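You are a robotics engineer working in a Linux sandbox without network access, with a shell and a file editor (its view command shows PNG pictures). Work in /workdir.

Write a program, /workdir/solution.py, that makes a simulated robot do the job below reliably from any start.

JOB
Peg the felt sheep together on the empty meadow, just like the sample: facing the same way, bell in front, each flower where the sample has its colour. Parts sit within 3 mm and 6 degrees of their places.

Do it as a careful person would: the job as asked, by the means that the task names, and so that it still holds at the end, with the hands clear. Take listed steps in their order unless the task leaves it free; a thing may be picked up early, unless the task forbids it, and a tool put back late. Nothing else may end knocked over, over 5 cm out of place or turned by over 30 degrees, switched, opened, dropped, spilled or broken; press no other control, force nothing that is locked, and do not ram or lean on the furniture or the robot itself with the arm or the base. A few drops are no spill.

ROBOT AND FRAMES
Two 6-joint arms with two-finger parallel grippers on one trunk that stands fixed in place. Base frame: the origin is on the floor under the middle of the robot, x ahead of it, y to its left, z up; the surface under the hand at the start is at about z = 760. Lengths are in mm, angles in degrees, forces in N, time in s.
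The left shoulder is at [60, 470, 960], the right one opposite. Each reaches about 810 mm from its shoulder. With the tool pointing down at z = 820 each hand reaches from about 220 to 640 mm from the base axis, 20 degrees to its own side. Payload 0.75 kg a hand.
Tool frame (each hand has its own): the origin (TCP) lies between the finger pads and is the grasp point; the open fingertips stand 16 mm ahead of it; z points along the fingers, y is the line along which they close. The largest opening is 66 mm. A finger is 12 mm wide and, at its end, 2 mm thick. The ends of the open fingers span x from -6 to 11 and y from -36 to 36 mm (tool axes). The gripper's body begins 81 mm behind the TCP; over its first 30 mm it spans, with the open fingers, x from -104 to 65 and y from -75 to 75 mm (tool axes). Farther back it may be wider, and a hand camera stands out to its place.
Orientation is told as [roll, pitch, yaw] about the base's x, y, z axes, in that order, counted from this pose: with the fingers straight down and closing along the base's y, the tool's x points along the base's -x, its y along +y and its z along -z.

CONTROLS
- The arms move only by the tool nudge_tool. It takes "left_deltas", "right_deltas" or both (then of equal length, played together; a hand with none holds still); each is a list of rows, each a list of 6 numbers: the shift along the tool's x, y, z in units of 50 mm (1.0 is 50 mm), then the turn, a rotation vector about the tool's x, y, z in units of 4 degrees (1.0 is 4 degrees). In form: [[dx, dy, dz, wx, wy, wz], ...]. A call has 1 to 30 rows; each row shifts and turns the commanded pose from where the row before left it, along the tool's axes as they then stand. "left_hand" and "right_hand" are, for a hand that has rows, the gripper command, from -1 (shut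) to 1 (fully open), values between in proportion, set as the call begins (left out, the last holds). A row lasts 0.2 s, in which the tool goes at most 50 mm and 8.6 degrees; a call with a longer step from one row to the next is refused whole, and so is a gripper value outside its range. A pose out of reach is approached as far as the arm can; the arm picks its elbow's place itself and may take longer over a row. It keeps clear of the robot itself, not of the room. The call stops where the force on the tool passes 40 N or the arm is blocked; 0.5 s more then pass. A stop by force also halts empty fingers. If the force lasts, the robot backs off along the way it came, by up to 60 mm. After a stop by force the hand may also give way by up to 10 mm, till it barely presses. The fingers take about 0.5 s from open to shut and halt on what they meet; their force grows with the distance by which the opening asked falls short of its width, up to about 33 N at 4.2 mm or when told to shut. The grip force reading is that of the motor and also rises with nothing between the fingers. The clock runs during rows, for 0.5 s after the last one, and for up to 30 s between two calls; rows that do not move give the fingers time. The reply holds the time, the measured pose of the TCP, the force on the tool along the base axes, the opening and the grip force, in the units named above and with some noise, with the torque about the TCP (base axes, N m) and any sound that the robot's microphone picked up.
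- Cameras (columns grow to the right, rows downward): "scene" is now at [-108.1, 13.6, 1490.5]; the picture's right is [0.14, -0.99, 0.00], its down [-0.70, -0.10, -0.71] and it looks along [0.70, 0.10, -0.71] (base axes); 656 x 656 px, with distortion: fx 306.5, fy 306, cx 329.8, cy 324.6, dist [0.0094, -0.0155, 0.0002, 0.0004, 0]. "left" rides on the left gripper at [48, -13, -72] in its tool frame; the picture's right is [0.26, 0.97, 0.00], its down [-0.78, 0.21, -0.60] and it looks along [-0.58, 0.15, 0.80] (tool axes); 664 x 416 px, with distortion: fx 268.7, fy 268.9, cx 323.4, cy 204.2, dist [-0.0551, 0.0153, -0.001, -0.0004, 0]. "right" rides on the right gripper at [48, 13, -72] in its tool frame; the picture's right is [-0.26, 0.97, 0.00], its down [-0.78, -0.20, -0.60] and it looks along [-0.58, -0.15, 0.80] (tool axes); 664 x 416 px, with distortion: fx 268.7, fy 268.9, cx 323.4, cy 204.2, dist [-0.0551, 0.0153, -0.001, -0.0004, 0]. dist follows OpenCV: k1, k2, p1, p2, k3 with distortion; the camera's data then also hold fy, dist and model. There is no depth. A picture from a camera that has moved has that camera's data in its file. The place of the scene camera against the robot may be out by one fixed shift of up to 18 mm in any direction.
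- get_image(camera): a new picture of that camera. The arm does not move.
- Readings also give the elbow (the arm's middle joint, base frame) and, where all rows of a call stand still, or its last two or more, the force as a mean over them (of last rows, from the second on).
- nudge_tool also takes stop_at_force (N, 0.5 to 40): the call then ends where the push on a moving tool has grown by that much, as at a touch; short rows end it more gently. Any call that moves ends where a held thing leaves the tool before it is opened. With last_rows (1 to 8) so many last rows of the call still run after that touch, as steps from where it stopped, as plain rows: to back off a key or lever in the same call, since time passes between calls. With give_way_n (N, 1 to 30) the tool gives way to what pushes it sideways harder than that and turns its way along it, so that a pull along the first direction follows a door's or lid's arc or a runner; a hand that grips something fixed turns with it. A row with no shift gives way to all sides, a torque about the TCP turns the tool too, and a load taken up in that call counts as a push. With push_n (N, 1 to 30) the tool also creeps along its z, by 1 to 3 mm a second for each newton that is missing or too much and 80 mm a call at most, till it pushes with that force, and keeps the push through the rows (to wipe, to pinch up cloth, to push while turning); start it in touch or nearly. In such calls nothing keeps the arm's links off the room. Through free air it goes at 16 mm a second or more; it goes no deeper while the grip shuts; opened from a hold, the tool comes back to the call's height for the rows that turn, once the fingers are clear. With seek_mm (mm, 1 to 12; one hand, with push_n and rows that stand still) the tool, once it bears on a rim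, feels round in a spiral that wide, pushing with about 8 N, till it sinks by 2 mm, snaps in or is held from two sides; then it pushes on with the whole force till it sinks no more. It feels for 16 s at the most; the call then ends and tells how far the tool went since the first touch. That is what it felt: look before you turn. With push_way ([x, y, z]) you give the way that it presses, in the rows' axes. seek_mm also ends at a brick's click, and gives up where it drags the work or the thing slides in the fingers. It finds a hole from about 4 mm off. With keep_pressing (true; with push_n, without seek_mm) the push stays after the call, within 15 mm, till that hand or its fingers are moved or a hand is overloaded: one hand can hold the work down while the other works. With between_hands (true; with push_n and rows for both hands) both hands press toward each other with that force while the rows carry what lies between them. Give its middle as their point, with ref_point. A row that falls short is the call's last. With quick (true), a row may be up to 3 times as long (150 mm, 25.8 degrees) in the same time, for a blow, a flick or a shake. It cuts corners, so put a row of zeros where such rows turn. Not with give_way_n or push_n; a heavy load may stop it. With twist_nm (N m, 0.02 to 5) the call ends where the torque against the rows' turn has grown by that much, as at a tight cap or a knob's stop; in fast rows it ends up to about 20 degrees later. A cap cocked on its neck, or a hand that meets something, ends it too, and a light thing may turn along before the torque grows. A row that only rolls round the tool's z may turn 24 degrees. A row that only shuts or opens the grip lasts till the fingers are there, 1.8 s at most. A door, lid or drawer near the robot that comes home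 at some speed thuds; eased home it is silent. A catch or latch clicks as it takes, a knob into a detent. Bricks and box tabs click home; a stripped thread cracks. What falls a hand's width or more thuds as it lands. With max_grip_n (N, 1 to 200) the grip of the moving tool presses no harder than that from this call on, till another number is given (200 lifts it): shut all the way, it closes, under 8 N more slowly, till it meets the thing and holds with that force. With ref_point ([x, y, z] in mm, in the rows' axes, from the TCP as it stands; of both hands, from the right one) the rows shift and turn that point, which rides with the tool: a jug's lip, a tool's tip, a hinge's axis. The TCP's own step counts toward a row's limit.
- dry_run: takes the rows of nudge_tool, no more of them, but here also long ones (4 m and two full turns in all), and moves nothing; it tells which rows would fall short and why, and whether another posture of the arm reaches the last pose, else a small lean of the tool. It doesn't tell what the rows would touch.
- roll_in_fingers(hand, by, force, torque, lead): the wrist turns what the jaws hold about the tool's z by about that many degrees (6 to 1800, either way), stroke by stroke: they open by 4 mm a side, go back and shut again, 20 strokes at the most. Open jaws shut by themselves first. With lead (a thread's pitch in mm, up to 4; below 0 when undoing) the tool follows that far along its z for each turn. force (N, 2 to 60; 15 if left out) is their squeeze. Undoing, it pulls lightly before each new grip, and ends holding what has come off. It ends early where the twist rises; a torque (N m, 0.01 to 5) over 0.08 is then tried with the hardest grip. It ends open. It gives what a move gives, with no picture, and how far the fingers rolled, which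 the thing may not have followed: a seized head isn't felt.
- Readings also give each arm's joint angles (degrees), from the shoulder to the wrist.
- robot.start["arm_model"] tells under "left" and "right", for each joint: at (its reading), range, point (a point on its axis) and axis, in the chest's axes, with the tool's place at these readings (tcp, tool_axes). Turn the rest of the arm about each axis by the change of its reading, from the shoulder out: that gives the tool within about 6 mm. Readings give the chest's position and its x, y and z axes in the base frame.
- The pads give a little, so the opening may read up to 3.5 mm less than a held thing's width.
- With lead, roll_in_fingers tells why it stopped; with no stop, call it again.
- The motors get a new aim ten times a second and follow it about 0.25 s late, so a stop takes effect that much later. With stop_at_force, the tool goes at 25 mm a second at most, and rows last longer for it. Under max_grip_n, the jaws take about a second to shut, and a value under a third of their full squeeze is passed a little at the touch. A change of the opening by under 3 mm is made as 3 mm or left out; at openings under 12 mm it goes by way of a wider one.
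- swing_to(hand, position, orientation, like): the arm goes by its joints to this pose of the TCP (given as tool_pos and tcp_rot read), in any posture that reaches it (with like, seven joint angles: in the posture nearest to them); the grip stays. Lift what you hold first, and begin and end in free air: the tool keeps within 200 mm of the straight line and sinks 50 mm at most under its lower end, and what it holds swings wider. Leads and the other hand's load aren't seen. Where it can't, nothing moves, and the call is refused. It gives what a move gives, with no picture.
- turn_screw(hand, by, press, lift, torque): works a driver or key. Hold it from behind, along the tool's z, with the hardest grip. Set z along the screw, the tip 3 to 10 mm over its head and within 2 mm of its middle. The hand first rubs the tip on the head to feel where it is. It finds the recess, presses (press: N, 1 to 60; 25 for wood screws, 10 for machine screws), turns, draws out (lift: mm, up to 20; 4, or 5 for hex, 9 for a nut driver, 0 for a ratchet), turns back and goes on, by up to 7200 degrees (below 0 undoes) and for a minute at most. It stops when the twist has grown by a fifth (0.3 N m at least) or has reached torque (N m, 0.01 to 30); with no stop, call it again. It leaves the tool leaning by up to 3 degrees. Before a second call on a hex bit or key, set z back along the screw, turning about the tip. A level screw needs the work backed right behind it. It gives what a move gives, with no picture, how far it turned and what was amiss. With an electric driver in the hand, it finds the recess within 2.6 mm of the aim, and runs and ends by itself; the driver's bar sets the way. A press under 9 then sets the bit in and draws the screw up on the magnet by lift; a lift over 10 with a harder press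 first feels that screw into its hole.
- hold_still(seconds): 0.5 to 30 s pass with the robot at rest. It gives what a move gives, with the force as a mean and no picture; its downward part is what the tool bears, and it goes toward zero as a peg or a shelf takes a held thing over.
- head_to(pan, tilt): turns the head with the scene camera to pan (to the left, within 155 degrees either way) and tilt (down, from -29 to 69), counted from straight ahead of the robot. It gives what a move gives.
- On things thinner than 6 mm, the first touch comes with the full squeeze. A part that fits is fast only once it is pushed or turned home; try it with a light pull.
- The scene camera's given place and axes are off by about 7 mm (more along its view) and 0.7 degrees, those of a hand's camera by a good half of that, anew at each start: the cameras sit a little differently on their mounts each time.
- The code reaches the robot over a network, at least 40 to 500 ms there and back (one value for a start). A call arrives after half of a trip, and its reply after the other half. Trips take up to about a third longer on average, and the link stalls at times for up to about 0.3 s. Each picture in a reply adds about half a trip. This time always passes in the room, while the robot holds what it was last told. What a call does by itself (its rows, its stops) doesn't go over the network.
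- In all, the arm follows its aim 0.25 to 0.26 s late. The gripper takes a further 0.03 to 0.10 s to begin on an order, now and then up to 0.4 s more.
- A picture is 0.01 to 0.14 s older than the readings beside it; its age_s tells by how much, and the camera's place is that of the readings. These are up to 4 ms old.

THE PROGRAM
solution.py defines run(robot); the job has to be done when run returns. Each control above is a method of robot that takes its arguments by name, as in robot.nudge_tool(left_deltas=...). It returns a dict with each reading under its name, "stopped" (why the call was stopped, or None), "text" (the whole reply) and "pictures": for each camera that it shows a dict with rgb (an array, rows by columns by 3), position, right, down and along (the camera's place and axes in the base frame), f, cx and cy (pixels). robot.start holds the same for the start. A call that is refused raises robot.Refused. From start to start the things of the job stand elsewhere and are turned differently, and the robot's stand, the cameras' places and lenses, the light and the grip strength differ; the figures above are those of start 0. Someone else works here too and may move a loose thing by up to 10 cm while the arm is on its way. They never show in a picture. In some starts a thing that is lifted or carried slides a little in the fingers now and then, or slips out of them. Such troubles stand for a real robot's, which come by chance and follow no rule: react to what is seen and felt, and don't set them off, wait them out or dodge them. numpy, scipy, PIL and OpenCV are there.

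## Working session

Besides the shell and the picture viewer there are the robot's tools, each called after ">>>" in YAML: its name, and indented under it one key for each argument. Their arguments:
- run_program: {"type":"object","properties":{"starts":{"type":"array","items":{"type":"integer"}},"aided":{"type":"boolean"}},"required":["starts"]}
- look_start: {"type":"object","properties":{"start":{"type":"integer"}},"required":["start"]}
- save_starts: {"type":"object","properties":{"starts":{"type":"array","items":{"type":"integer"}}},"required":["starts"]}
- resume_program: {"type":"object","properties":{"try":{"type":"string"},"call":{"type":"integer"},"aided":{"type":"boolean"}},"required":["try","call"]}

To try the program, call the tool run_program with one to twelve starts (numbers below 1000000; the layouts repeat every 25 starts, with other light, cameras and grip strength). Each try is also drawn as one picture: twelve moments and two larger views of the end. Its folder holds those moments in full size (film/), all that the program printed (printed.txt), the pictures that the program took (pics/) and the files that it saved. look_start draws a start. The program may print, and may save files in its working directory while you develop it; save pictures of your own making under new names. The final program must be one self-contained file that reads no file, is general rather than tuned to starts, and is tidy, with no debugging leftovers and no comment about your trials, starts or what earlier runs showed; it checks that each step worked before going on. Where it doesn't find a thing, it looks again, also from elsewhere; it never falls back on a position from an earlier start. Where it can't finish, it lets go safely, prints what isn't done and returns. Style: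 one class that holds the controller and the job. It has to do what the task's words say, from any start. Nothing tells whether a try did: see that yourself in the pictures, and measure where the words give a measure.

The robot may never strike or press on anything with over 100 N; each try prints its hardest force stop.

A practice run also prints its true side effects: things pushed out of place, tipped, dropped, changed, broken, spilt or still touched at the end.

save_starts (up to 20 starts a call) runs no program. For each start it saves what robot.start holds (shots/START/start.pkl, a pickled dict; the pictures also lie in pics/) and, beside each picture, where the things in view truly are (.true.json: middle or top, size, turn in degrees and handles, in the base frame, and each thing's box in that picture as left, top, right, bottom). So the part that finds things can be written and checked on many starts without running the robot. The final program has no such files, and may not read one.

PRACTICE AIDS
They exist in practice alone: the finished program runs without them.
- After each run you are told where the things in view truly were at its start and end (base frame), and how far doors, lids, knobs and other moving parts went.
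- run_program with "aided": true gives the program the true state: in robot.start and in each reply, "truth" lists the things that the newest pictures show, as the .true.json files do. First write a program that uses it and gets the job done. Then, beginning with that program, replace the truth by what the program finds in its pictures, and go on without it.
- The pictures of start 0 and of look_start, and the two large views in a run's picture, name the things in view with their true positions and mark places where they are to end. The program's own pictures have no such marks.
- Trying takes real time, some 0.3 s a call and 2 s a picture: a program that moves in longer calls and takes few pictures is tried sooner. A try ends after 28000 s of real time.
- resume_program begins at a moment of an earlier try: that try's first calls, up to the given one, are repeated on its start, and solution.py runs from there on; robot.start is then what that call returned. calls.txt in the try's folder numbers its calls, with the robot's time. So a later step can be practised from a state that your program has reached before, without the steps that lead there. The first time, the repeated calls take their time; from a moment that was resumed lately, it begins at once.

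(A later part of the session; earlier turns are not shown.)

```bash
cd /workdir; cat src/c_vision.py
```

```text
# ---------------------------------------------------------------- pictures

def given_camera(picture):
    pose = shift(*picture["position"])
    pose[:3, :3] = Rotation.from_matrix(np.c_[picture["right"], picture["down"], picture["along"]]).as_matrix()
    return pose


def make_view(picture, pose):
    """A picture with its camera's pose, colour-balanced on the table's wood."""
    rgb = cv2.GaussianBlur(picture["rgb"].astype(np.float32), (0, 0), 0.6)
    sample = rgb[::4, ::4].reshape(-1, 3)
    red, green, blue = sample.T + 1
    wood = (red > 70) & (red > 1.05 * green) & (red < 1.45 * green) & (green > 1.05 * blue) & (green < 1.5 * blue)
    if wood.sum() > 200:
        bright = sample[wood][green[wood] >= np.percentile(green[wood], 40)]
        rgb *= WOOD_COLOUR / np.median(bright, 0)
    lens = np.array([[picture["f"], 0, picture["cx"]], [0, picture.get("fy", picture["f"]), picture["cy"]], [0, 0, 1]])
    return Record(rgb=rgb, pose=pose, lens=lens, dist=np.array(picture.get("dist", np.zeros(5)), float),
                  size=np.array(rgb.shape[1::-1]), maps={}, fingers=[])


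def to_pixels(view, local):
    """Pixels of points given in the camera's axes; far outside for what the lens cannot see."""
    x, y = np.moveaxis(local[..., :2] / np.maximum(local[..., 2:], 1.0), -1, 0)
    k1, k2, p1, p2, k3 = view.dist
    r2 = np.minimum(x * x + y * y, 2.5)
    gain = 1 + r2 * (k1 + r2 * (k2 + r2 * k3))
    bent = np.stack([x * gain + 2 * p1 * x * y + p2 * (r2 + 2 * x * x),
                     y * gain + 2 * p2 * x * y + p1 * (r2 + 2 * y * y)], -1)
    return bent * view.lens[[0, 1], [0, 1]] + view.lens[:2, 2]


def project(view, points):
    return to_pixels(view, carry(inv(view.pose), points))


def rays(view, pixels):
    flat = cv2.undistortPointsIter(np.asarray(pixels, float).reshape(-1, 1, 2), view.lens, view.dist,
                                   None, None, (3, 20, 1e-6)).reshape(-1, 2)
    ways = np.c_[flat, np.ones(len(flat))] @ view.pose[:3, :3].T
    return ways / norm(ways)[:, None]


def on_level(view, pixels, height):
    """Where the rays through these pixels meet a level plane."""
    ways, eye = rays(view, pixels), view.pose[:3, 3]
    return eye + ways * ((height - eye[2]) / np.minimum(ways[:, 2], -1e-3))[:, None]


def in_picture(view, pixels, margin=0.0):
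    return np.all((pixels >= margin) & (pixels <= view.size - 1 - margin), -1)


def sample(image, pixels):
    pixels = pixels.astype(np.float32)
    return cv2.remap(image, pixels[..., 0], pixels[..., 1], cv2.INTER_LINEAR, borderMode=cv2.BORDER_REPLICATE)


def ramp(value, zero, one):
    return np.clip((value - zero) / (one - zero), 0, 1)


def likeness(view, stuff):
    """How much each pixel looks like this stuff, from 0 to 1."""
    if stuff not in view.maps:
        if stuff.startswith("not "):
            view.maps[stuff] = 1 - likeness(view, stuff[4:])
        else:
            red, green, blue = cv2.split(view.rgb)
            total = red + green + blue + 20
            view.maps[stuff] = LOOKS[stuff](
                Record(light=(total - 20) / 3, warm=(red - blue) / total, rosy=(red - green) / total,
                       lime=(green - blue) / total)).astype(np.float32)
    return view.maps[stuff]


def dark(light, zero, one):
    return ramp(np.log(light + 5), np.log(zero + 5), np.log(one + 5))


def darker_than_around(light, size):
    around = cv2.morphologyEx(light, cv2.MORPH_CLOSE, np.ones((size, size), np.uint8))
    return (light + 4) / (around + 4)


WOOD_COLOUR = np.array([200.0, 160.0, 130.0], np.float32)
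LOOKS = {
    "finger": lambda c: dark(c.light, 150, 45),
    "black": lambda c: dark(c.light, 170, 35) * ramp(np.hypot(c.rosy - 0.04, c.lime - 0.03), 0.16, 0.05),
    "wool": lambda c: ramp(c.light, 50, 130) * ramp(np.abs(c.warm - 0.02), 0.15, 0.04) * ramp(np.abs(c.rosy - 0.02), 0.11, 0.05),
    "white": lambda c: dark(c.light, 50, 150) * ramp(np.hypot(c.rosy - 0.03, c.lime - 0.03), 0.13, 0.04),
    "grass": lambda c: ramp(c.rosy, 0.0, -0.1) * ramp(c.lime, 0.05, 0.12) * ramp(c.light, 30, 60),
    "red": lambda c: ramp(c.rosy, 0.16, 0.3) * ramp(np.abs(c.lime), 0.13, 0.08),
    "gold": lambda c: ramp(c.lime, 0.1, 0.19) * ramp(c.rosy, -0.02, 0.03),
    "peg": lambda c: ramp(c.lime, 0.05, 0.105) * ramp(c.rosy, 0.02, 0.06) * ramp(c.light, 20, 40),
    "skin": lambda c: ramp(c.rosy - 1.5 * c.lime, 0.02, 0.09) * ramp(c.light, 60, 110) * ramp(c.rosy, 0.26, 0.2) * ramp(c.warm, 0.0, 0.04),
    "pit": lambda c: ramp(darker_than_around(c.light, 25), 0.85, 0.35),
    "stem": lambda c: dark(c.light, 130, 35) * ramp(c.rosy, 0.03, -0.04) * ramp(c.lime, 0.0, 0.06),
    "yellow": lambda c: ramp(c.lime, 0.14, 0.26) * ramp(c.rosy, 0.19, 0.13) * ramp(c.rosy, -0.06, -0.02),
    "orange": lambda c: ramp(c.lime, 0.09, 0.14) * ramp(c.rosy, 0.16, 0.23),
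    "pink": lambda c: ramp(c.lime, 0.01, -0.05) * ramp(c.rosy, 0.1, 0.17),
    "blue": lambda c: ramp(c.warm, -0.04, -0.17) * ramp(c.light, 30, 55),
}


# ---------------------------------------------------------------- fitting shapes to pictures

def hit_depths(eye, ways, pose, piece):
    """How far each ray goes before it enters a convex piece; infinite where it misses."""
    eye, ways = carry(inv(pose), eye), ways @ pose[:3, :3]
    depths = np.full(len(ways), np.inf)
    ahead = ways @ (piece.centre - eye)
    near = np.flatnonzero(np.sum((piece.centre - eye) ** 2) - ahead ** 2 < piece.radius ** 2)
    if len(near):
        slope = ways[near] @ piece.planes[:, :3].T
        cross = -(piece.planes[:, :3] @ eye + piece.planes[:, 3]) / np.where(np.abs(slope) < 1e-9, 1e-9, slope)
        enter = np.where(slope < 0, cross, 0.0).max(1)
        leave = np.where(slope >= 0, cross, np.inf).min(1)
        depths[near] = np.where(enter < leave, enter, np.inf)
    return depths


def hidden(eye, points, scene):
    """Which of these points something in the scene hides from the eye."""
    depth = norm(points - eye)
    ways = (points - eye) / depth[:, None]
    result = np.zeros(len(points), bool)
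    for thing in scene:
        for piece in thing.shape:
            if piece.solid:
                result |= hit_depths(eye, ways, thing.pose, piece) < depth - 1.5
    return result


def outline(view, thing, scene, spacing=2.5):
    """Points on the outlines of a thing's pieces which nothing in the scene hides."""
    eye = view.pose[:3, 3]
    found = []
    for index, piece in enumerate(thing.shape):
        points = carry(thing.pose, piece.points)
        local = carry(inv(view.pose), points)
        if piece.stuff is None or local[:, 2].min() < 15:
            continue
        if piece.facing is not None and angle_between(thing.pose[:3, :3] @ piece.facing, eye - points[0]) > 76:
            continue
        pixels = to_pixels(view, local)
        ring = cv2.convexHull(pixels.astype(np.float32), returnPoints=False)[:, 0]
        side = np.roll(pixels[ring], -1, 0) - pixels[ring]
        ends = np.cumsum(norm(side))
        count = int(np.clip(ends[-1] / spacing, 10, 120))
        at = (np.arange(count) + 0.5) * ends[-1] / count
        k = np.searchsorted(ends, at)
        share = ((ends[k] - at) / norm(side)[k])[:, None]
        normals = side[k, ::-1] * [1, -1] / norm(side)[k, None]
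        width = np.ptp(pixels[ring] @ normals.T, axis=0)
        found.append(np.c_[points[ring[k]] * share + points[np.roll(ring, -1)[k]] * (1 - share),
                           normals, width, np.full(count, index)])
    found = np.concatenate(found + [np.zeros((0, 7))])
    pixels = project(view, found[:, :3])
    keep = in_picture(view, pixels, 4) & (found[:, 2] > thing.floor)
    found, pixels = found[keep], pixels[keep]
    points, normals, owner = found[:, :3], found[:, 3:5], found[:, 6].astype(int)
    stuff = np.array([piece.stuff or "" for piece in thing.shape])[owner]
    keep = np.ones(len(points), bool)
    if len(points):
        ways = rays(view, np.r_[pixels - normals, pixels + 2 * normals])
        depth = np.tile(norm(points - eye), 2)
        behind, beyond = np.full(len(points), np.inf), np.full(len(points), "", object)
        for other in scene:
            for index, piece in enumerate(other.shape):
                if piece.solid:
                    hits = hit_depths(eye, ways, other.pose, piece)
                    if other is thing:
                        hits[np.tile(owner == index, 2)] = np.inf
                        hits[np.tile([p.facing is not None and p.on == index for p in thing.shape], 1)[
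                            np.tile(owner, 2)]] = np.inf
                    keep &= ~np.any((hits < depth - 1.5).reshape(2, -1), 0)
                    closer = hits[len(points):] < behind
                    behind[closer], beyond[closer] = hits[len(points):][closer], piece.like
        keep &= beyond != stuff
    return Record(points=points[keep], pixels=pixels[keep], normals=normals[keep], width=found[keep, 5],
                  owner=owner[keep], stuff=stuff[keep])


def find_edges(view, line, search):
    """For each outline point: how far out the picture's edge lies, and how clear it is."""
    steps = np.arange(-search - 4, search + 4.01, 0.5)
    spots = line.pixels[:, None] + steps[None, :, None] * line.normals[:, None]
    alike = np.zeros(spots.shape[:2])
    for stuff in set(line.stuff):
        alike[line.stuff == stuff] = sample(likeness(view, stuff), spots[line.stuff == stuff])
    sums = np.c_[np.zeros(len(alike)), np.cumsum(alike, 1)]
    at = np.arange(8, len(steps) - 8)
    clear = (sums[:, at] - sums[:, at - 5] - sums[:, at + 6] + sums[:, at + 1]) / 5
    best = np.argmax(clear * (1 - 0.4 * (steps[at] / search) ** 2), 1)
    rows = np.arange(len(best))
    colours = sample(view.rgb, spots)[rows[:, None], at[best, None] + np.arange(-5, 6)]
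    inner, outer = colours[:, :2].mean(1), colours[:, -2:].mean(1)
    inside = np.einsum("nkc,nc->nk", colours - outer[:, None], inner - outer) / (
        np.sum((inner - outer) ** 2, 1)[:, None] + 1)
    offset = steps[at[best]] + 0.5 * np.clip(inside, -0.1, 1.1).sum(1) - 2.75
    return offset, ramp(clear[rows, best], 0.08, 0.3) * ramp(norm(inner - outer), 8, 25)


def motion_rows(view, line, frame):
    """How far the outline points move outward in the picture per mm and degree of this frame."""
    local = carry(inv(view.pose), line.points)
    pull = np.c_[line.normals, -np.sum(line.normals * local[:, :2], 1) / local[:, 2]]
    pull = pull * (view.lens[0, 0] / local[:, 2:]) @ view.pose[:3, :3].T @ frame[:3, :3]
    return np.c_[pull, np.radians(np.cross(carry(inv(frame), line.points), pull))]


def fit(views, things, others=(), searches=(8, 4, 2.5, 2), rig=None):
    """Move the things, each within its doubt, till their outlines lie on the pictures' edges.

    A rig moves the views too: it has a doubt for each of its numbers, and gives the views' poses from them.
    Each thing is left with its match (the share of its outline that was found), its count of outline points
    and its spread."""
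    doubts = np.concatenate([thing.doubt for thing in things] + ([rig.doubt] if rig else []))
    begin = [thing.pose for thing in things]
    pivots = [thing.pose @ thing.pivot for thing in things]
    state, own = np.zeros(len(doubts)), 6 * len(things)
    if rig:
        nudged = [rig.poses(0.01 * step) for step in np.eye(len(rig.doubt))]
        levers = [np.array([untwist(inv(pose) @ moved[v]) for moved in nudged]).T / 0.01
                  for v, pose in enumerate(rig.poses(state[own:]))]
    for search in searches:
        rows, notes = [np.zeros((0, len(state)))], [np.zeros((0, 5))]
        for v, view in enumerate(views):
            scene = list(things) + list(others) + list(view.fingers)
            for t, thing in enumerate(things):
                line = outline(view, thing, scene)
                if len(line.points):
                    block = np.zeros((len(line.points), len(state)))
                    block[:, 6 * t:6 * t + 6] = motion_rows(view, line, pivots[t] @ twist(state[6 * t:6 * t + 6]))
                    if rig:
                        block[:, own:] = -motion_rows(view, line, view.pose) @ levers[v]
                    trust = np.array([piece.trust for piece in thing.shape])[line.owner]
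                    rows.append(block)
                    notes.append(np.stack([*find_edges(view, line, search), trust, np.full(len(block), t), line.owner], 1))
        rows = np.concatenate(rows)
        offsets, clear, trust, owners, pieces = np.concatenate(notes).T
        step = np.zeros(len(state))
        for slack in np.geomspace(search, max(search / 4, 0.7), 5):
            weight = clear * trust / (1 + ((offsets - rows @ step) / slack) ** 2 * np.minimum(trust, 1)) ** 2
            normal = rows.T @ (rows * weight[:, None]) + np.diag(doubts ** -2.0)
            step = np.linalg.solve(normal, rows.T @ (weight * offsets) - state / doubts ** 2)
        state += step
        for t, thing in enumerate(things):
            thing.pose = pivots[t] @ twist(state[6 * t:6 * t + 6]) @ inv(pivots[t]) @ begin[t]
        if rig:
            rig.state = state[own:]
            for view, pose in zip(views, rig.poses(rig.state)):
                view.pose = pose
    found = np.minimum(2 * clear, 1) * (np.abs(offsets - rows @ step) * np.sqrt(np.minimum(trust, 1)) < 1.3)
    spread = np.linalg.inv(normal)
    for t, thing in enumerate(things):
        mine = owners == t
        thing.count = int(mine.sum())
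        thing.match = float(found[mine].sum() / max(thing.count, 1))
        thing.found = np.bincount(pieces[mine].astype(int), found[mine], len(thing.shape))
        thing.seen = np.bincount(pieces[mine].astype(int), minlength=len(thing.shape))
        thing.spread = spread[6 * t:6 * t + 6, 6 * t:6 * t + 6]
        thing.moved = state[6 * t:6 * t + 6]


def loose_rig(views, centre, doubt):
    """A rig in which each view but the first may shift, and turn about a centre."""
    begin = [view.pose for view in views]
    return Record(doubt=np.tile(doubt, len(views) - 1), poses=lambda state: begin[:1] + [
        shift(*centre) @ twist(six) @ shift(*-centre) @ pose for six, pose in zip(state.reshape(-1, 6), begin[1:])])


def slide(view, thing, scene, reach):
    """The shift in the picture, up to reach pixels, that best puts a thing's outline on its edges, and its score."""
    line = outline(view, thing, scene)
    if len(line.points) < 8:
        return np.zeros(2), 0.0
    steps = np.arange(-reach, reach + 0.1, 1.0 if reach < 12 else 1.5)
    shifts = np.stack(np.meshgrid(steps, steps), -1).reshape(-1, 2)
    weight = np.sqrt([thing.shape[index].trust for index in line.owner])
    across = line.normals * np.clip(line.width / 3, 0.8, 1.8)[:, None]
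    score = np.zeros(len(shifts))
    for stuff in set(line.stuff):
        mine = line.stuff == stuff
        inner, outer = (sample(likeness(view, stuff), (line.pixels + way * across)[mine] + shifts[:, None])
                        for way in (-1, 1))
        score += (inner - outer) @ weight[mine] / (weight.sum() + 10)
    best = np.argmax(score * (1 - 0.25 * (norm(shifts) / reach) ** 2))
    return shifts[best], score[best]


def search(view, thing, poses, reach, scene=()):
    """Try a thing at these poses, each slid level by up to reach mm; the slid poses with their scores."""
    tried = []
    for pose in poses:
        trial = place(thing.shape, pose, floor=thing.floor)
        middle = (pose @ thing.pivot)[:3, 3]
        pixels = reach * view.lens[0, 0] / norm(middle - view.pose[:3, 3])
        step, score = slide(view, trial, [trial, *scene, *view.fingers], np.clip(pixels, 2, 40))
        moved = on_level(view, project(view, [middle]) + step, middle[2])[0] - middle
        tried.append(Record(pose=shift(*moved) @ pose, score=score))
    return tried


def green_patches(view):
    """Rough poses of the green patches that may be a meadow, the most like an empty one first."""
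    mask = cv2.morphologyEx((likeness(view, "grass") > 0.4).astype(np.uint8), cv2.MORPH_CLOSE, np.ones((3, 3)))
    count, labels = cv2.connectedComponents(mask)
    patches = []
    for label in range(1, count):
        pixels = np.argwhere(labels == label)[:, ::-1]
        if len(pixels) > 40:
            spots = on_level(view, pixels, TABLE + MEADOW_TOP)[:, :2]
            squares, axes = np.linalg.eigh(np.cov(spots.T))
            fill = min(len(pixels) / (cv2.contourArea(cv2.convexHull(pixels)) + 1), 1)
            middle = spots.mean(0)
            if 120 < middle[0] < 900 and abs(middle[1]) < 600:
                patches.append(Record(pose=shift(*middle, TABLE) @ turn("z", heading(axes[:, 1])),
                                      misfit=norm(2 * np.sqrt(np.abs(squares)) - [52, 70]) + 60 * (1 - fill)))
    return sorted(patches, key=lambda patch: patch.misfit)


def unblocked(view):
    """A map of the pixels that the robot does not cover."""
    if "unblocked" not in view.maps:
        grid = np.stack(np.meshgrid(np.arange(4, view.size[0], 8), np.arange(4, view.size[1], 8)), -1)
        ways, eye = rays(view, grid), view.pose[:3, 3]
        free = ~hidden(eye, eye + 900 * ways, view.fingers).reshape(grid.shape[:2])
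        view.maps["unblocked"] = cv2.resize(cv2.erode(free.astype(np.float32), np.ones((3, 3))), tuple(view.size))
    return view.maps["unblocked"]


def sight(view, points):
    """How well a view shows these points: the more, the nearer they are; zero where it does not."""
    pixels = project(view, points)
    free = sample(unblocked(view), pixels.reshape(-1, pixels.shape[-2], 2)).reshape(pixels.shape[:-1])
    return free * in_picture(view, pixels, 3) * np.minimum(300 / norm(points - view.pose[:3, 3]), 2) ** 2


def vote(views, stuff, points):
    """How well the views agree that this stuff is at each of these points."""
    votes, weights = 0.0, 0.15
    for view in views:
        weight = sight(view, points)
        votes = votes + weight * np.sqrt(sample(likeness(view, stuff), project(view, points)))
        weights = weights + weight
    return (votes / weights) ** 2


def spots_of(views, stuff, height, radius, step=2.5):
    """Places on a level where the views agree on a blob of this stuff, the clearest first."""
    grid = np.stack(np.broadcast_arrays(np.arange(140, 880, step)[:, None], np.arange(-450, 450, step), height), -1)
    votes = vote(views, stuff, grid)
    blobs = ndimage.gaussian_filter(votes, 0.65 * radius / step) - ndimage.gaussian_filter(votes, 1.8 * radius / step)
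    peaks = (blobs == ndimage.maximum_filter(blobs, int(2 * radius / step) | 1)) & (blobs > 0.03)
    return grid[peaks][np.argsort(-blobs[peaks])]


def best_views(views, point, scene, count=5):
    """The views that show the place round a point best."""
    points = point + np.r_[np.zeros((1, 3)), ring(18, count=4)]
    worth = [np.mean(sight(view, points) * (1 - 0.9 * hidden(view.pose[:3, 3], points, scene))) for view in views]
    return [views[k] for k in np.argsort(worth)[::-1][:count] if worth[k] > 0.12]


def rate(views, thing, scene):
    """How well a fitted thing explains the pictures, from 0 to 1."""
    contrast = [slide(view, thing, [thing, *scene, *view.fingers], 1)[1] for view in views]
    return float(np.sqrt(thing.match * max(np.mean(contrast), 0)))


def recognise(views, shape, poses, scene, floor=-np.inf, doubt=(5, 5, 1.5, 2, 2, 12), reach=8):
    """The shape fitted from the likeliest of these poses, with its rating."""
    tries = []
    if views:
        tried = [search(view, place(shape, None, floor=floor), poses, reach, scene) for view in views[:3]]
        for trials in sorted(zip(*tried), key=lambda trials: -sum(trial.score for trial in trials))[:3]:
            thing = place(shape, max(trials, key=lambda trial: trial.score).pose, doubt, floor)
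            fit(views, [thing], scene, (7, 4, 2.5, 2))
            thing.rating = rate(views, thing, scene)
            tries.append(thing)
    return max(tries, key=lambda thing: thing.rating, default=Record(rating=0.0))
```

```bash
cd /workdir; cat src/e_motion.py src/f_survey.py
```

```text
# ---------------------------------------------------------------- the robot and its job

GRIP_FRAME = shift(3.1, 0.0, -0.7)
CAMERA_MOUNT = {"left": twist([45.4, -13, -71.5, -31.15, -23.97, 72.42]),
                "right": twist([45.4, 13, -71.5, -25.68, -33.37, 100.78])}
JOINT_SAG = np.array([0.0, -0.65, 0.3, 0.0, 0.0, 0.0])
JOINT_FRICTION = np.array([0.37, 0.8, 0.4, 0.12, 0.12, 0.15])
OFFSET_DOUBT = np.array([2.0, 0.7, 0.7, 2.5, 2.5, 2.5])
LEVEL_DOUBT = (5, 5, 0.01, 0.01, 0.01, 8)
SURVEY_HEIGHT = 940.0
STANCES = [(0, 5, 0, 330, 140), (0, 35, 0, 260, 0), (40, 22, 30, 280, 0), (-40, 22, -30, 280, 0),
           (0, 15, 70, 310, 60), (0, 15, -70, 310, 60)]
SURE, LIKELY = 0.43, 0.31
RESTS_ON = {"body": ("leg",), "collar": ("body",), "head": ("collar", "body"), "ear": ("head",)}
MOST_LEAN, HOVER = 66.0, 35.0
OPEN_PLAY, RELEASE_PLAY = 11.0, 6.0
HOP, DETOUR = 2.5, 7.0
MISSES = [(0, 0)] * 3 + [tuple(spot[:2]) for radius, count in ((0.7, 5), (1.5, 8)) for spot in ring(radius, count=count)]
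MOST_TRIES = 10
FINE_JOINTS = [1, 3, 4]
TRAVEL_HEIGHTS = (860.0, 900.0, 945.0, 990.0, 1040.0)
DODGES = np.array([[0, 0, 0, 0, 0, 0], [-8, -1, 0, 0, 0, 0], [0, -9, 16, 0, -7, 0], [-16, -7, 10, 0, -3, 0]], float)
CAMERA_TURNS = np.array([pointing(azimuth, lean, spin) for azimuth in range(0, 360, 15)
                         for lean in (2, 15, 28, 40, 52) for spin in (-80, -40, 0, 40, 80, 180)])


class Trouble(Exception):
    """A step did not work."""


class SheepBuilder:
    """The controller of the two arms and the job that they do."""

    def __init__(self, robot):
        self.robot = robot
        self.arms = {hand: arm_geometry(robot.start, hand) for hand in HANDS}
        self.ground, self.rack = Thing(part=None), Thing(part=None)
        self.stages, self.seats, self.loose, self.fixtures, self.table, self.failures = [], [], [], [], [], []
        self.last_spot = np.array([450.0, 0.0, TABLE])
        self.note(robot.start)
        for hand, arm in self.arms.items():
            arm.offsets, arm.mount, arm.holds = np.zeros(6), CAMERA_MOUNT[hand], None
            arm.aim, arm.sag = read_pose(robot.start, hand), JOINT_SAG.copy()

    # ------------------------------------------------------------ the arms

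    def note(self, reply):
        for hand, arm in self.arms.items():
            arm.joints = read_joints(arm, reply, hand)
            arm.opening = reply[hand + "_gripper_width"]
            if getattr(arm, "holds", None):
                arm.holds.pose = self.tool_at(hand) @ arm.holds.in_hand

    def tool_at(self, hand, joints=None):
        """Where the point between the fingers truly is at these readings."""
        arm = self.arms[hand]
        return forward(arm, (arm.joints if joints is None else joints) + arm.offsets)[2] @ GRIP_FRAME

    def joints_for(self, hand, poses):
        arm = self.arms[hand]
        return inverse(arm, poses @ inv(GRIP_FRAME)) - arm.offsets

    def strain(self, hand, poses):
        """Grows as the arm nears a limit or a singular posture; infinite where it cannot go."""
        joints = self.joints_for(hand, poses)
        low, high = self.arms[hand].range.T
        room = np.minimum(joints - np.maximum(low + 6, [-99, -99, 24, -125, 10, -999]),
                          np.minimum(high - [6, 1.5, 6, 6, 6, 6], [99, 99, 150, 125, 999, 999]) - joints)
        with np.errstate(invalid="ignore"):
            return np.where(np.all(room > 0, -1), np.sum(ramp(room, np.array([20, 6, 20, 20, 20, 20]), 0) ** 2, -1), np.inf)

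    def limbs(self, hand, joints=None):
        """The gripper and the forearm as things."""
        arm = self.arms[hand]
        joints = arm.joints if joints is None else joints
        return [place(gripper(round(arm.opening * 2) / 2), self.tool_at(hand, joints)),
                place(FOREARM, forward(arm, joints + arm.offsets)[1])]

    def obstacles(self):
        """Points on everything that stands on the table."""
        return np.concatenate([np.zeros((0, 3))] + [cloud(thing) for thing in self.things])

    def other_arm(self, hand):
        held = self.arms[OTHER[hand]].holds
        return np.concatenate([cloud(limb) for limb in self.limbs(OTHER[hand]) + [held] * bool(held)])

    def room(self, hand, joints, points, enough=40.0):
        """How far the arm and what it holds stay from these points and from the table."""
        limbs, held = self.limbs(hand, joints), self.arms[hand].holds
        if held:
            limbs.append(place(held.shape, limbs[0].pose @ held.in_hand))
        return min(min(clearance(limb.shape, limb.pose, points, enough), lowest(limb.shape, limb.pose) - TABLE)
                   for limb in limbs)

    # ------------------------------------------------------------ moving

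    def follow(self, hand, path, pace=30.0, free=True):
        """Drive the joints along a path.

        Each joint is aimed beyond its goal by what its sag and friction hold back, and is then left in the middle
        of its friction. In free air, what a joint falls short by corrects its sag."""
        arm = self.arms[hand]
        path = np.vstack([arm.joints, path])
        way, aims = np.zeros(6), []
        for before, after in zip(path, path[1:]):
            way = np.where(np.abs(after - before) > 0.004, np.sign(after - before), way)
            aims.append(after + arm.sag + way * JOINT_FRICTION)
        rows, aim = [], arm.aim
        for goal in forward(arm, aims + aims[-1:] * 3 + [path[-1] + arm.sag])[2]:
            step = difference(goal, aim)
            count = int(max(norm(step[:3]) / pace, norm(step[3:]) / 7.5)) + 1
            for pose in [blend(aim, goal, (k + 1) / count) for k in range(count)]:
                rows.append((untwist(inv(aim) @ pose) / [50, 50, 50, 4, 4, 4]).tolist())
                aim = pose
        for first in range(0, len(rows), 30):
            reply = self.robot.nudge_tool(**{hand + "_deltas": rows[first:first + 30]})
            self.note(reply)
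            if reply["stopped"]:
                arm.aim = read_pose(reply, hand)
                raise Trouble(f"the {hand} arm was stopped: {reply['stopped']}")
        arm.aim = aim
        if free:
            arm.sag += np.clip(path[-1] - arm.joints, -0.8, 0.8) * (0.6 if np.ptp(path, axis=0).max() > 3 else
                                                                    [0.8, 0.5, 0.8, 0.3, 0.3, 0.3])

    def line(self, hand, start, goal, pace):
        step = difference(goal, start)
        count = int(max(norm(step[:3]), 3 * norm(step[3:])) / pace) + 1
        return self.joints_for(hand, np.array([blend(start, goal, (k + 1) / count) for k in range(count)]))

    def straight(self, hand, pose, pace=6.0, free=True):
        """Move the tool along a straight line, at so many mm a row."""
        path = self.line(hand, self.tool_at(hand), pose, pace)
        if not np.isfinite(path).all():
            raise Trouble(f"the {hand} arm cannot reach")
        self.follow(hand, path, free=free)

    def edge(self, hand, point, targets, free=True):
        """Lead a point of the tool through nearby targets by the shoulder and the wrist alone.

        The other joints stay stuck in their friction, so they add no error."""
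        joints, path = self.arms[hand].joints, []
        for target in targets:
            for _ in range(2):
                here, *moved = carry(self.tool_at(hand, joints + np.r_[np.zeros((1, 6)), 0.01 * np.eye(6)[FINE_JOINTS]]),
                                     [point])[:, 0]
                joints = joints + np.linalg.solve((moved - here).T / 0.01, target - here) @ np.eye(6)[FINE_JOINTS]
            path.append(joints)
        self.follow(hand, path, free=free)

    def routes(self, hand, goal):
        """Joint paths to a goal: straight if it is near, else over the work, ever higher and wider."""
        arm = self.arms[hand]

        def chain(*stops):
            return np.vstack([np.linspace(a, b, int(np.max(np.abs(b - a) / [2.2, 2, 3, 5, 5, 7])) + 2)[1:]
                              for a, b in zip(stops, stops[1:]) if np.any(a != b)] or [stops[0]])

        if norm((self.tool_at(hand, goal) - self.tool_at(hand))[:3, 3]) < 90:
            yield chain(arm.joints, goal)
        for dodge, height in itertools.product(DODGES, TRAVEL_HEIGHTS):
            level = np.vstack([arm.joints + dodge, chain(arm.joints + dodge, goal + dodge)])
            reach = self.tool_at(hand, level)[:, :3, 3] - arm.shoulder
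            rise = np.arcsin((height - arm.shoulder[2]) / norm(reach)) - np.arcsin(reach[:, 2] / norm(reach))
            high = level - np.outer(np.degrees(np.maximum(rise, 0)), [0, 1, 0, 0, 0, 0])
            yield np.vstack([chain(arm.joints, level[0], high[0])[:-1], high, chain(high[-1], level[-1], goal)])

    def free_route(self, hand, goal, points, margin=22.0):
        """The first route that keeps the margin, or less near its ends where those have less."""
        ends = [self.arms[hand].joints, goal]
        rooms = [self.room(hand, end, points, margin) - 3 for end in ends]
        for path in self.routes(hand, goal):
            spots = self.tool_at(hand, path)[:, :3, 3]
            needed = np.min([room + 0.1 * norm(spots - self.tool_at(hand, end)[:3, 3])
                             for room, end in zip(rooms, ends)] + [np.full(len(path), margin)], 0)
            if all(self.room(hand, joints, points, margin) >= need for joints, need in zip(path, needed)):
                return path
        return None

    def travel(self, hand, pose):
        """Go to a pose through free air; the other arm makes way if it must and its hand is empty."""
        goal = self.joints_for(hand, pose)
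        if not np.isfinite(goal).all():
            raise Trouble(f"the {hand} arm cannot reach")
        other = self.other_arm(hand)
        path = self.free_route(hand, goal, np.r_[self.obstacles(), other]) if self.room(hand, goal, other) > 20 else None
        if path is None and not self.arms[OTHER[hand]].holds:
            self.park(OTHER[hand])
            path = self.free_route(hand, goal, self.obstacles())
        if path is None:
            raise Trouble(f"the {hand} arm has no free way")
        self.follow(hand, path, 45.0)

    def park(self, hand):
        side = 1 if hand == "left" else -1
        goal = self.joints_for(hand, shift(330, 350 * side, 1030) @ pointing(-25 * side, 10))
        if np.abs(goal - self.arms[hand].joints).max() > 4:
            points = np.r_[self.obstacles(), self.other_arm(hand)]
            path = self.free_route(hand, goal, points)
            if path is None:
                path = max(self.routes(hand, goal), key=lambda way: min(self.room(hand, at, points) for at in way[2:]))
            self.follow(hand, path, 45.0)

    def grip(self, hand, opening, **options):
        """Open or shut the fingers with the arm at rest."""
        options[hand + "_hand"] = float(np.clip(2 * opening / FULL_OPEN - 1, -1, 1))
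        self.note(self.robot.nudge_tool(**{hand + "_deltas": [[0.0] * 6] * 3}, **options))

    # ------------------------------------------------------------ looking

    def look(self, hand):
        view = make_view(self.robot.get_image(camera=hand)["pictures"][hand], np.eye(4))
        view.hand, view.joints, view.others = hand, self.arms[hand].joints, self.limbs(OTHER[hand])
        view.own = self.limbs(hand)[0].shape[:4]
        return self.aimed(view)

    def aimed(self, view):
        """Give a view its camera's pose and the fingers that block it, as the arm is now known."""
        tool = self.tool_at(view.hand, view.joints)
        view.pose, view.fingers = tool @ self.arms[view.hand].mount, [place(view.own, tool)] + view.others
        return view

    def viewpoint(self, hand, sights, distance, penalty, seen=()):
        """A pose from which the hand's camera has a clear view of these points, and its cost.

        The penalty rates the direction from the points to the camera; the seen things do not count as in the way."""
        arm, target = self.arms[hand], np.mean(sights, 0)
        poses, costs = [], []
        for angle, farther in itertools.product((14, 32, 48), (1.0, 1.25, 1.55)):
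            back = CAMERA_TURNS[:, :3, :3] @ turn("y", -angle)[:3, 2] * -1
            pose = CAMERA_TURNS.copy()
            pose[:, :3, 3] = target + back * distance * farther - pose[:, :3, :3] @ arm.mount[:3, 3]
            effort = np.abs(np.nan_to_num(self.joints_for(hand, pose)) - arm.joints)[:, 3:].sum(1) / 500
            poses.append(pose)
            costs.append(self.strain(hand, pose) + penalty(back) + 1.5 * (farther - 1) + effort)
        poses, costs = np.concatenate(poses), np.concatenate(costs)
        costs[lowest(gripper(FULL_OPEN), poses) < TABLE + 40] = np.inf
        points, other = self.obstacles(), self.other_arm(hand)
        screens = [thing for thing in self.things if thing not in seen] + self.limbs(OTHER[hand])
        best = (None, np.inf)
        for k in np.argsort(costs)[:400]:
            if costs[k] >= best[1]:
                break
            joints, eye = self.joints_for(hand, poses[k]), carry(poses[k], arm.mount[:3, 3])
            if self.room(hand, joints, other, 30) >= 30 and self.room(hand, joints, points, 20) >= 20:
                cost = costs[k] + 4 * hidden(eye, sights, screens + [place(gripper(FULL_OPEN)[:4], poses[k])]).mean()
                if cost < best[1] and self.free_route(hand, joints, np.r_[points, other]) is not None:
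                    best = (poses[k], cost)
        return best

    # ------------------------------------------------------------ taking stock

    def stance(self, hand, target, swing, lean, spin, distance, back):
        """A pose high above the work from which the hand's camera takes in the target and what is round it."""
        arm, side = self.arms[hand], 1 if hand == "left" else -1
        outward = heading(target - arm.shoulder)
        pose = pointing(outward + swing * side, lean, spin * side)
        pose[:3, 3] = target - [back, 0, 0] - pose[:3, :3] @ (turn("y", -22)[:3, 2] * distance + arm.mount[:3, 3])
        pose[2, 3] += max(0, SURVEY_HEIGHT - lowest(gripper(FULL_OPEN), pose))
        poses = np.array([shift(*turn("z", outward)[:3, 0] * -step) @ pose for step in range(0, 400, 10)])
        return poses[np.argmin(np.maximum(self.strain(hand, poses), 0.9))]

    def overview(self, target, stances):
        views = []
        for hand in HANDS:
            self.park(OTHER[hand])
            for stance in stances:
                self.travel(hand, self.stance(hand, target, *stance))
                views.append(self.look(hand))
        return views

    def rough_meadows(self):
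        """Rough poses of what may be the empty meadow, as the head sees it from one way after another."""
        for pan, tilt in ((0, 45), (25, 50), (-25, 50), (0, 30)):
            for hand in HANDS:
                self.park(hand)
            self.robot.head_to(pan=pan, tilt=tilt)
            picture = self.robot.get_image(camera="scene")["pictures"]["scene"]
            for patch in green_patches(make_view(picture, given_camera(picture)))[:1]:
                yield patch.pose

    def find_mount(self, hand, views):
        """Where the hand's camera sits, from the fingers in its pictures."""
        rig = Record(doubt=np.array([6, 6, 6, 0.4, 0.4, 0.4]), poses=lambda state: len(views) * [
            shift(*state[:3]) @ CAMERA_MOUNT[hand] @ twist(np.r_[0, 0, 0, state[3:]])])
        for view in views:
            view.pose, view.fingers = CAMERA_MOUNT[hand], []
        fit(views, [place(views[0].own, np.eye(4), [1e-3] * 6)], searches=(40, 25, 12, 6, 3, 2), rig=rig)
        self.arms[hand].mount = views[0].pose

    def calibrate(self, views, things, searches, others=()):
        """Fit these things together with the errors of the joint readings."""
        begin = np.concatenate([self.arms[hand].offsets for hand in HANDS])

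        def poses(state):
            for hand, offsets in zip(HANDS, (begin + state).reshape(2, 6)):
                self.arms[hand].offsets = offsets
            return [self.aimed(view).pose for view in views]

        fit(views, things, others, searches, Record(doubt=np.tile(OFFSET_DOUBT, 2), poses=poses))

    def calibrate_on_meadow(self, views, rough):
        """Calibrate cameras and arms; the meadow's rim is fitted first, then its holes either way round."""
        for hand, arm in self.arms.items():
            arm.offsets = np.zeros(6)
            self.find_mount(hand, [view for view in views if view.hand == hand])
        rim = place(MEADOW[:2], rough, (30, 30, 0.01, 0.01, 0.01, 15))
        self.calibrate(views, [rim], (45, 30, 18, 10, 5))
        tries = [place(MEADOW, rim.pose @ turn("z", angle), LEVEL_DOUBT) for angle in (0, 180)]
        for meadow in tries:
            fit(views, [meadow], searches=(5, 3))
        self.ground.part = max(tries, key=lambda thing: thing.match)
        self.calibrate(views, [self.ground.part], (4, 2.5))
        return self.ground.part.match > 0.7

    def read_sample(self, views):
        """Learn from the sample which colour goes where and which way the sheep faces."""
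        spots = [spots_of(views, colour, TABLE + 43, 10)[:3] for colour in COLOURS]
        fits = [(*align(FLOWER_HOLES, [seen[k] for k in order]), [COLOURS[k] for k in order])
                for seen in itertools.product(*spots) for order in itertools.permutations(range(4))]
        pose, errors, colours = min(fits, key=lambda found: found[1].max(), default=(None, np.array([np.inf]), None))
        if errors.max() > 4:
            return False
        ground = Thing(part=place(MEADOW, pose))
        ways = [sum(sheep_seats(ground, colours, facing), []) for facing in (0, 180)]
        heads = np.array([[carry(seat_pose(seat), KINDS["head"].middle) for seat in seats if seat.kind == "head"]
                          for seats in ways])
        facing = int(np.argmax(vote(views, "black", heads)))
        things = [ground.part] + [stand_in(seat) for seat in ways[facing]]
        points = carry(inv(pose), np.concatenate([cloud(thing)[::5] for thing in things]))
        self.fixtures = [place([piece(points[ConvexHull(points).vertices], None, like="sample")], pose)]
        self.stages = sheep_seats(self.ground, colours, 180 * facing)
        self.seats = sum(self.stages, [])
        return True

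    def begin(self):
        """Find the meadow, calibrate the arms on it and read the sample."""
        for rough in self.rough_meadows():
            views = self.overview(carry(rough, [0, 0, MEADOW_TOP]), STANCES)
            if self.calibrate_on_meadow(views, rough):
                break
        else:
            raise Trouble("the empty meadow is not in sight")
        for offset in ((130, -130, 0), (130, 130, 0), None):
            if self.read_sample(views):
                return views
            if offset:
                views += self.overview(self.ground.part.pose[:3, 3] + offset, STANCES[1:4])
        raise Trouble("the sample is not in sight")

    @property
    def built(self):
        return [seat.part for seat in [self.ground] + self.seats if seat.part]

    @property
    def things(self):
        return self.built + self.loose + self.fixtures + [self.rack.part] * bool(self.rack.part)

    def scene_round(self, point, *but, reach=190):
        return [thing for thing in self.things if thing not in but and norm(thing.pose[:2, 3] - point[:2]) < reach
                + 100 * (thing is self.rack.part)]

    def level_at(self, spot):
        """The height of the table, the rack or the meadow at a spot."""
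        for support, top in ((self.rack.part, RACK_TOP), (self.ground.part, MEADOW_TOP)):
            if support and clearance(support.shape, support.pose, [[spot[0], spot[1], TABLE + 7]]) < 0:
                return TABLE + top
        return TABLE

    def refind_meadow(self, views):
        old = self.ground.part.pose
        shape = merged(self.built, old)
        found = recognise(best_views(views, carry(old, [0, 0, 20]), []), shape, [old], [], doubt=LEVEL_DOUBT, reach=15)
        if found.rating < SURE:
            for spot in [spot for spot in spots_of(views, "grass", TABLE + MEADOW_TOP, 55)[:3]
                         if norm(spot - self.fixtures[0].pose[:3, 3]) > 90]:
                poses = [shift(*spot[:2], TABLE) @ turn("z", yaw) for yaw in range(0, 360, 15)]
                found = max(found, recognise(best_views(views, spot, []), shape, poses, [], doubt=LEVEL_DOUBT, reach=35),
                            key=lambda thing: thing.rating)
        if found.rating > LIKELY:
            move_with(self.built, found.pose)

    def check_seats(self, views):
        """See which parts are in their seats; one that sits badly counts as loose."""
        for seat in reversed(self.seats):
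            later = self.seats[self.seats.index(seat) + 1:]
            if seat.part and not any(other.part and seat.kind in RESTS_ON.get(other.kind, ()) for other in later):
                old, seat.part = seat.part, None
                poses = [old.pose] + [shift(z=z) @ old.pose for z in (5, 10)]
                part = self.recognise_part(views, seat.kind, poses, seat_floor(seat), (3, 3, 3, 4, 4, 4), 4)
                if part.rating > LIKELY:
                    distance, angle = seat_error(seat, part.pose)
                    if distance < 3.5 and angle < 9:
                        seat.part = old
                    else:
                        self.loose.append(part)

    def recognise_part(self, views, kind, poses, floor=-np.inf, doubt=(5, 5, 1.5, 2, 2, 12), reach=8):
        middle = carry(poses[0], KINDS[kind].middle)
        scene = self.scene_round(middle)
        part = recognise(best_views(views, middle, scene), SHAPES[kind], poses, scene, floor, doubt, reach)
        part.kind = kind
        if part.rating and not self.unclaimed(carry(part.pose, KINDS[kind].middle)):
            part.rating = 0.0
        return part

    def unclaimed(self, point):
        return all(clearance(thing.shape, thing.pose, [point]) > 2 for thing in self.things)

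    def wanted(self, kind):
        return (sum(seat.kind == kind and not seat.part for seat in self.seats)
                - sum(part.kind == kind for part in self.loose))

    def find_loose(self, views, kind, fallen):
        """Add the missing parts of a kind that rest in the usual way, or in any way and on anything."""
        info, found = KINDS[kind], []
        racked = kind in RACKED and not fallen
        tilts, doubt = (info.usual + info.fallen, (5, 5, 4, 12, 12, 12)) if fallen else (info.usual, (5, 5, 1.5, 2, 2, 12))
        heights = np.unique([round(carry(resting(kind, [tilt], np.zeros(2), 0, 360)[0], info.middle)[2] / 8) * 8
                             for tilt in tilts])
        for level, height in itertools.product((TABLE, TABLE + RACK_TOP, TABLE + MEADOW_TOP) if fallen else
                                               (TABLE + RACK_FLOOR * racked,), heights):
            spots = [spot for spot in spots_of(views, info.stuff, level + height, info.radius)
                     if self.unclaimed(spot) and (not fallen or self.level_at(spot) == level)]
            for spot in spots[:self.wanted(kind) + 3]:
                if self.wanted(kind) > 0:
                    poses = [pose for pose in resting(kind, tilts, spot, level)
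                             if abs(carry(pose, info.middle)[2] - spot[2]) < 6]
                    part = self.recognise_part(views, kind, poses, TABLE + RACK_TOP + 2 if racked else -np.inf,
                                               doubt, info.radius)
                    (self.loose if part.rating > SURE else found).append(part)
        for part in sorted(found, key=lambda part: -part.rating):
            if self.wanted(kind) > 0 and part.rating > LIKELY and self.unclaimed(carry(part.pose, info.middle)):
                self.loose.append(part)

    def find_rack(self):
        """The rack, from the legs and flowers that stand in it."""
        racked = [part for part in self.loose if part.kind in RACKED and np.isfinite(part.floor)]
        holes = [np.array(RACK_WIDE_HOLES if part.kind == "leg" else RACK_FLOWER_HOLES) for part in racked]
        spots = np.array([part.pose[:3, 3] for part in racked])
        best = []
        for i, j in itertools.combinations(range(len(racked)), 2):
            for pair in itertools.product(holes[i], holes[j]):
                local = carry(inv(align(pair, spots[[i, j]])[0]), spots)[:, :2]
                matches = [(hole, spot) for mine, at, spot in zip(holes, local, spots) for hole in mine if norm(hole - at) < 3]
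                best = max(best, matches, key=len)
        if len(best) > 4 or (len(best) > 2 and not self.rack.part):
            self.rack.part = place(RACK, align(*zip(*best))[0])

    def find_sign(self, views):
        for spot in [spot for spot in spots_of(views, "wool", TABLE + 14, 22) if self.unclaimed(spot)][:3]:
            poses = [shift(*spot[:2], TABLE) @ turn("z", yaw) for yaw in range(0, 180, 15)]
            sign = recognise(best_views(views, spot, self.things), SIGN, poses, self.things, reach=30)
            if sign.rating > LIKELY:
                self.fixtures[1:] = [sign]
                return

    def take_stock(self, views):
        """Find where everything is now, looking again from elsewhere while a part is missing."""
        middle = self.ground.part.pose[:3, 3]
        targets = [self.last_spot, middle + [-170, 0, 0], middle + [0, 200, 0], middle + [0, -200, 0]]
        known, self.loose = self.loose, []
        self.refind_meadow(views)
        self.check_seats(views)
        for old in known:
            part = self.recognise_part(views, old.kind, [old.pose], old.floor, reach=5)
            if part.rating > SURE and self.wanted(old.kind) > 0:
                self.loose.append(part)
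        while True:
            for fallen, kind in itertools.product((False, True), KINDS):
                if self.wanted(kind) > 0:
                    self.find_loose(views, kind, fallen)
                if kind == "leg":
                    self.find_rack()
            if not targets or not any(self.wanted(kind) > 0 for kind in KINDS):
                break
            views = views + self.overview(targets.pop(0), STANCES[1:4])
        if len(self.fixtures) < 2:
            self.find_sign(views)
        self.table += [thing.pose[:2, 3] for thing in self.things]
        return views
```

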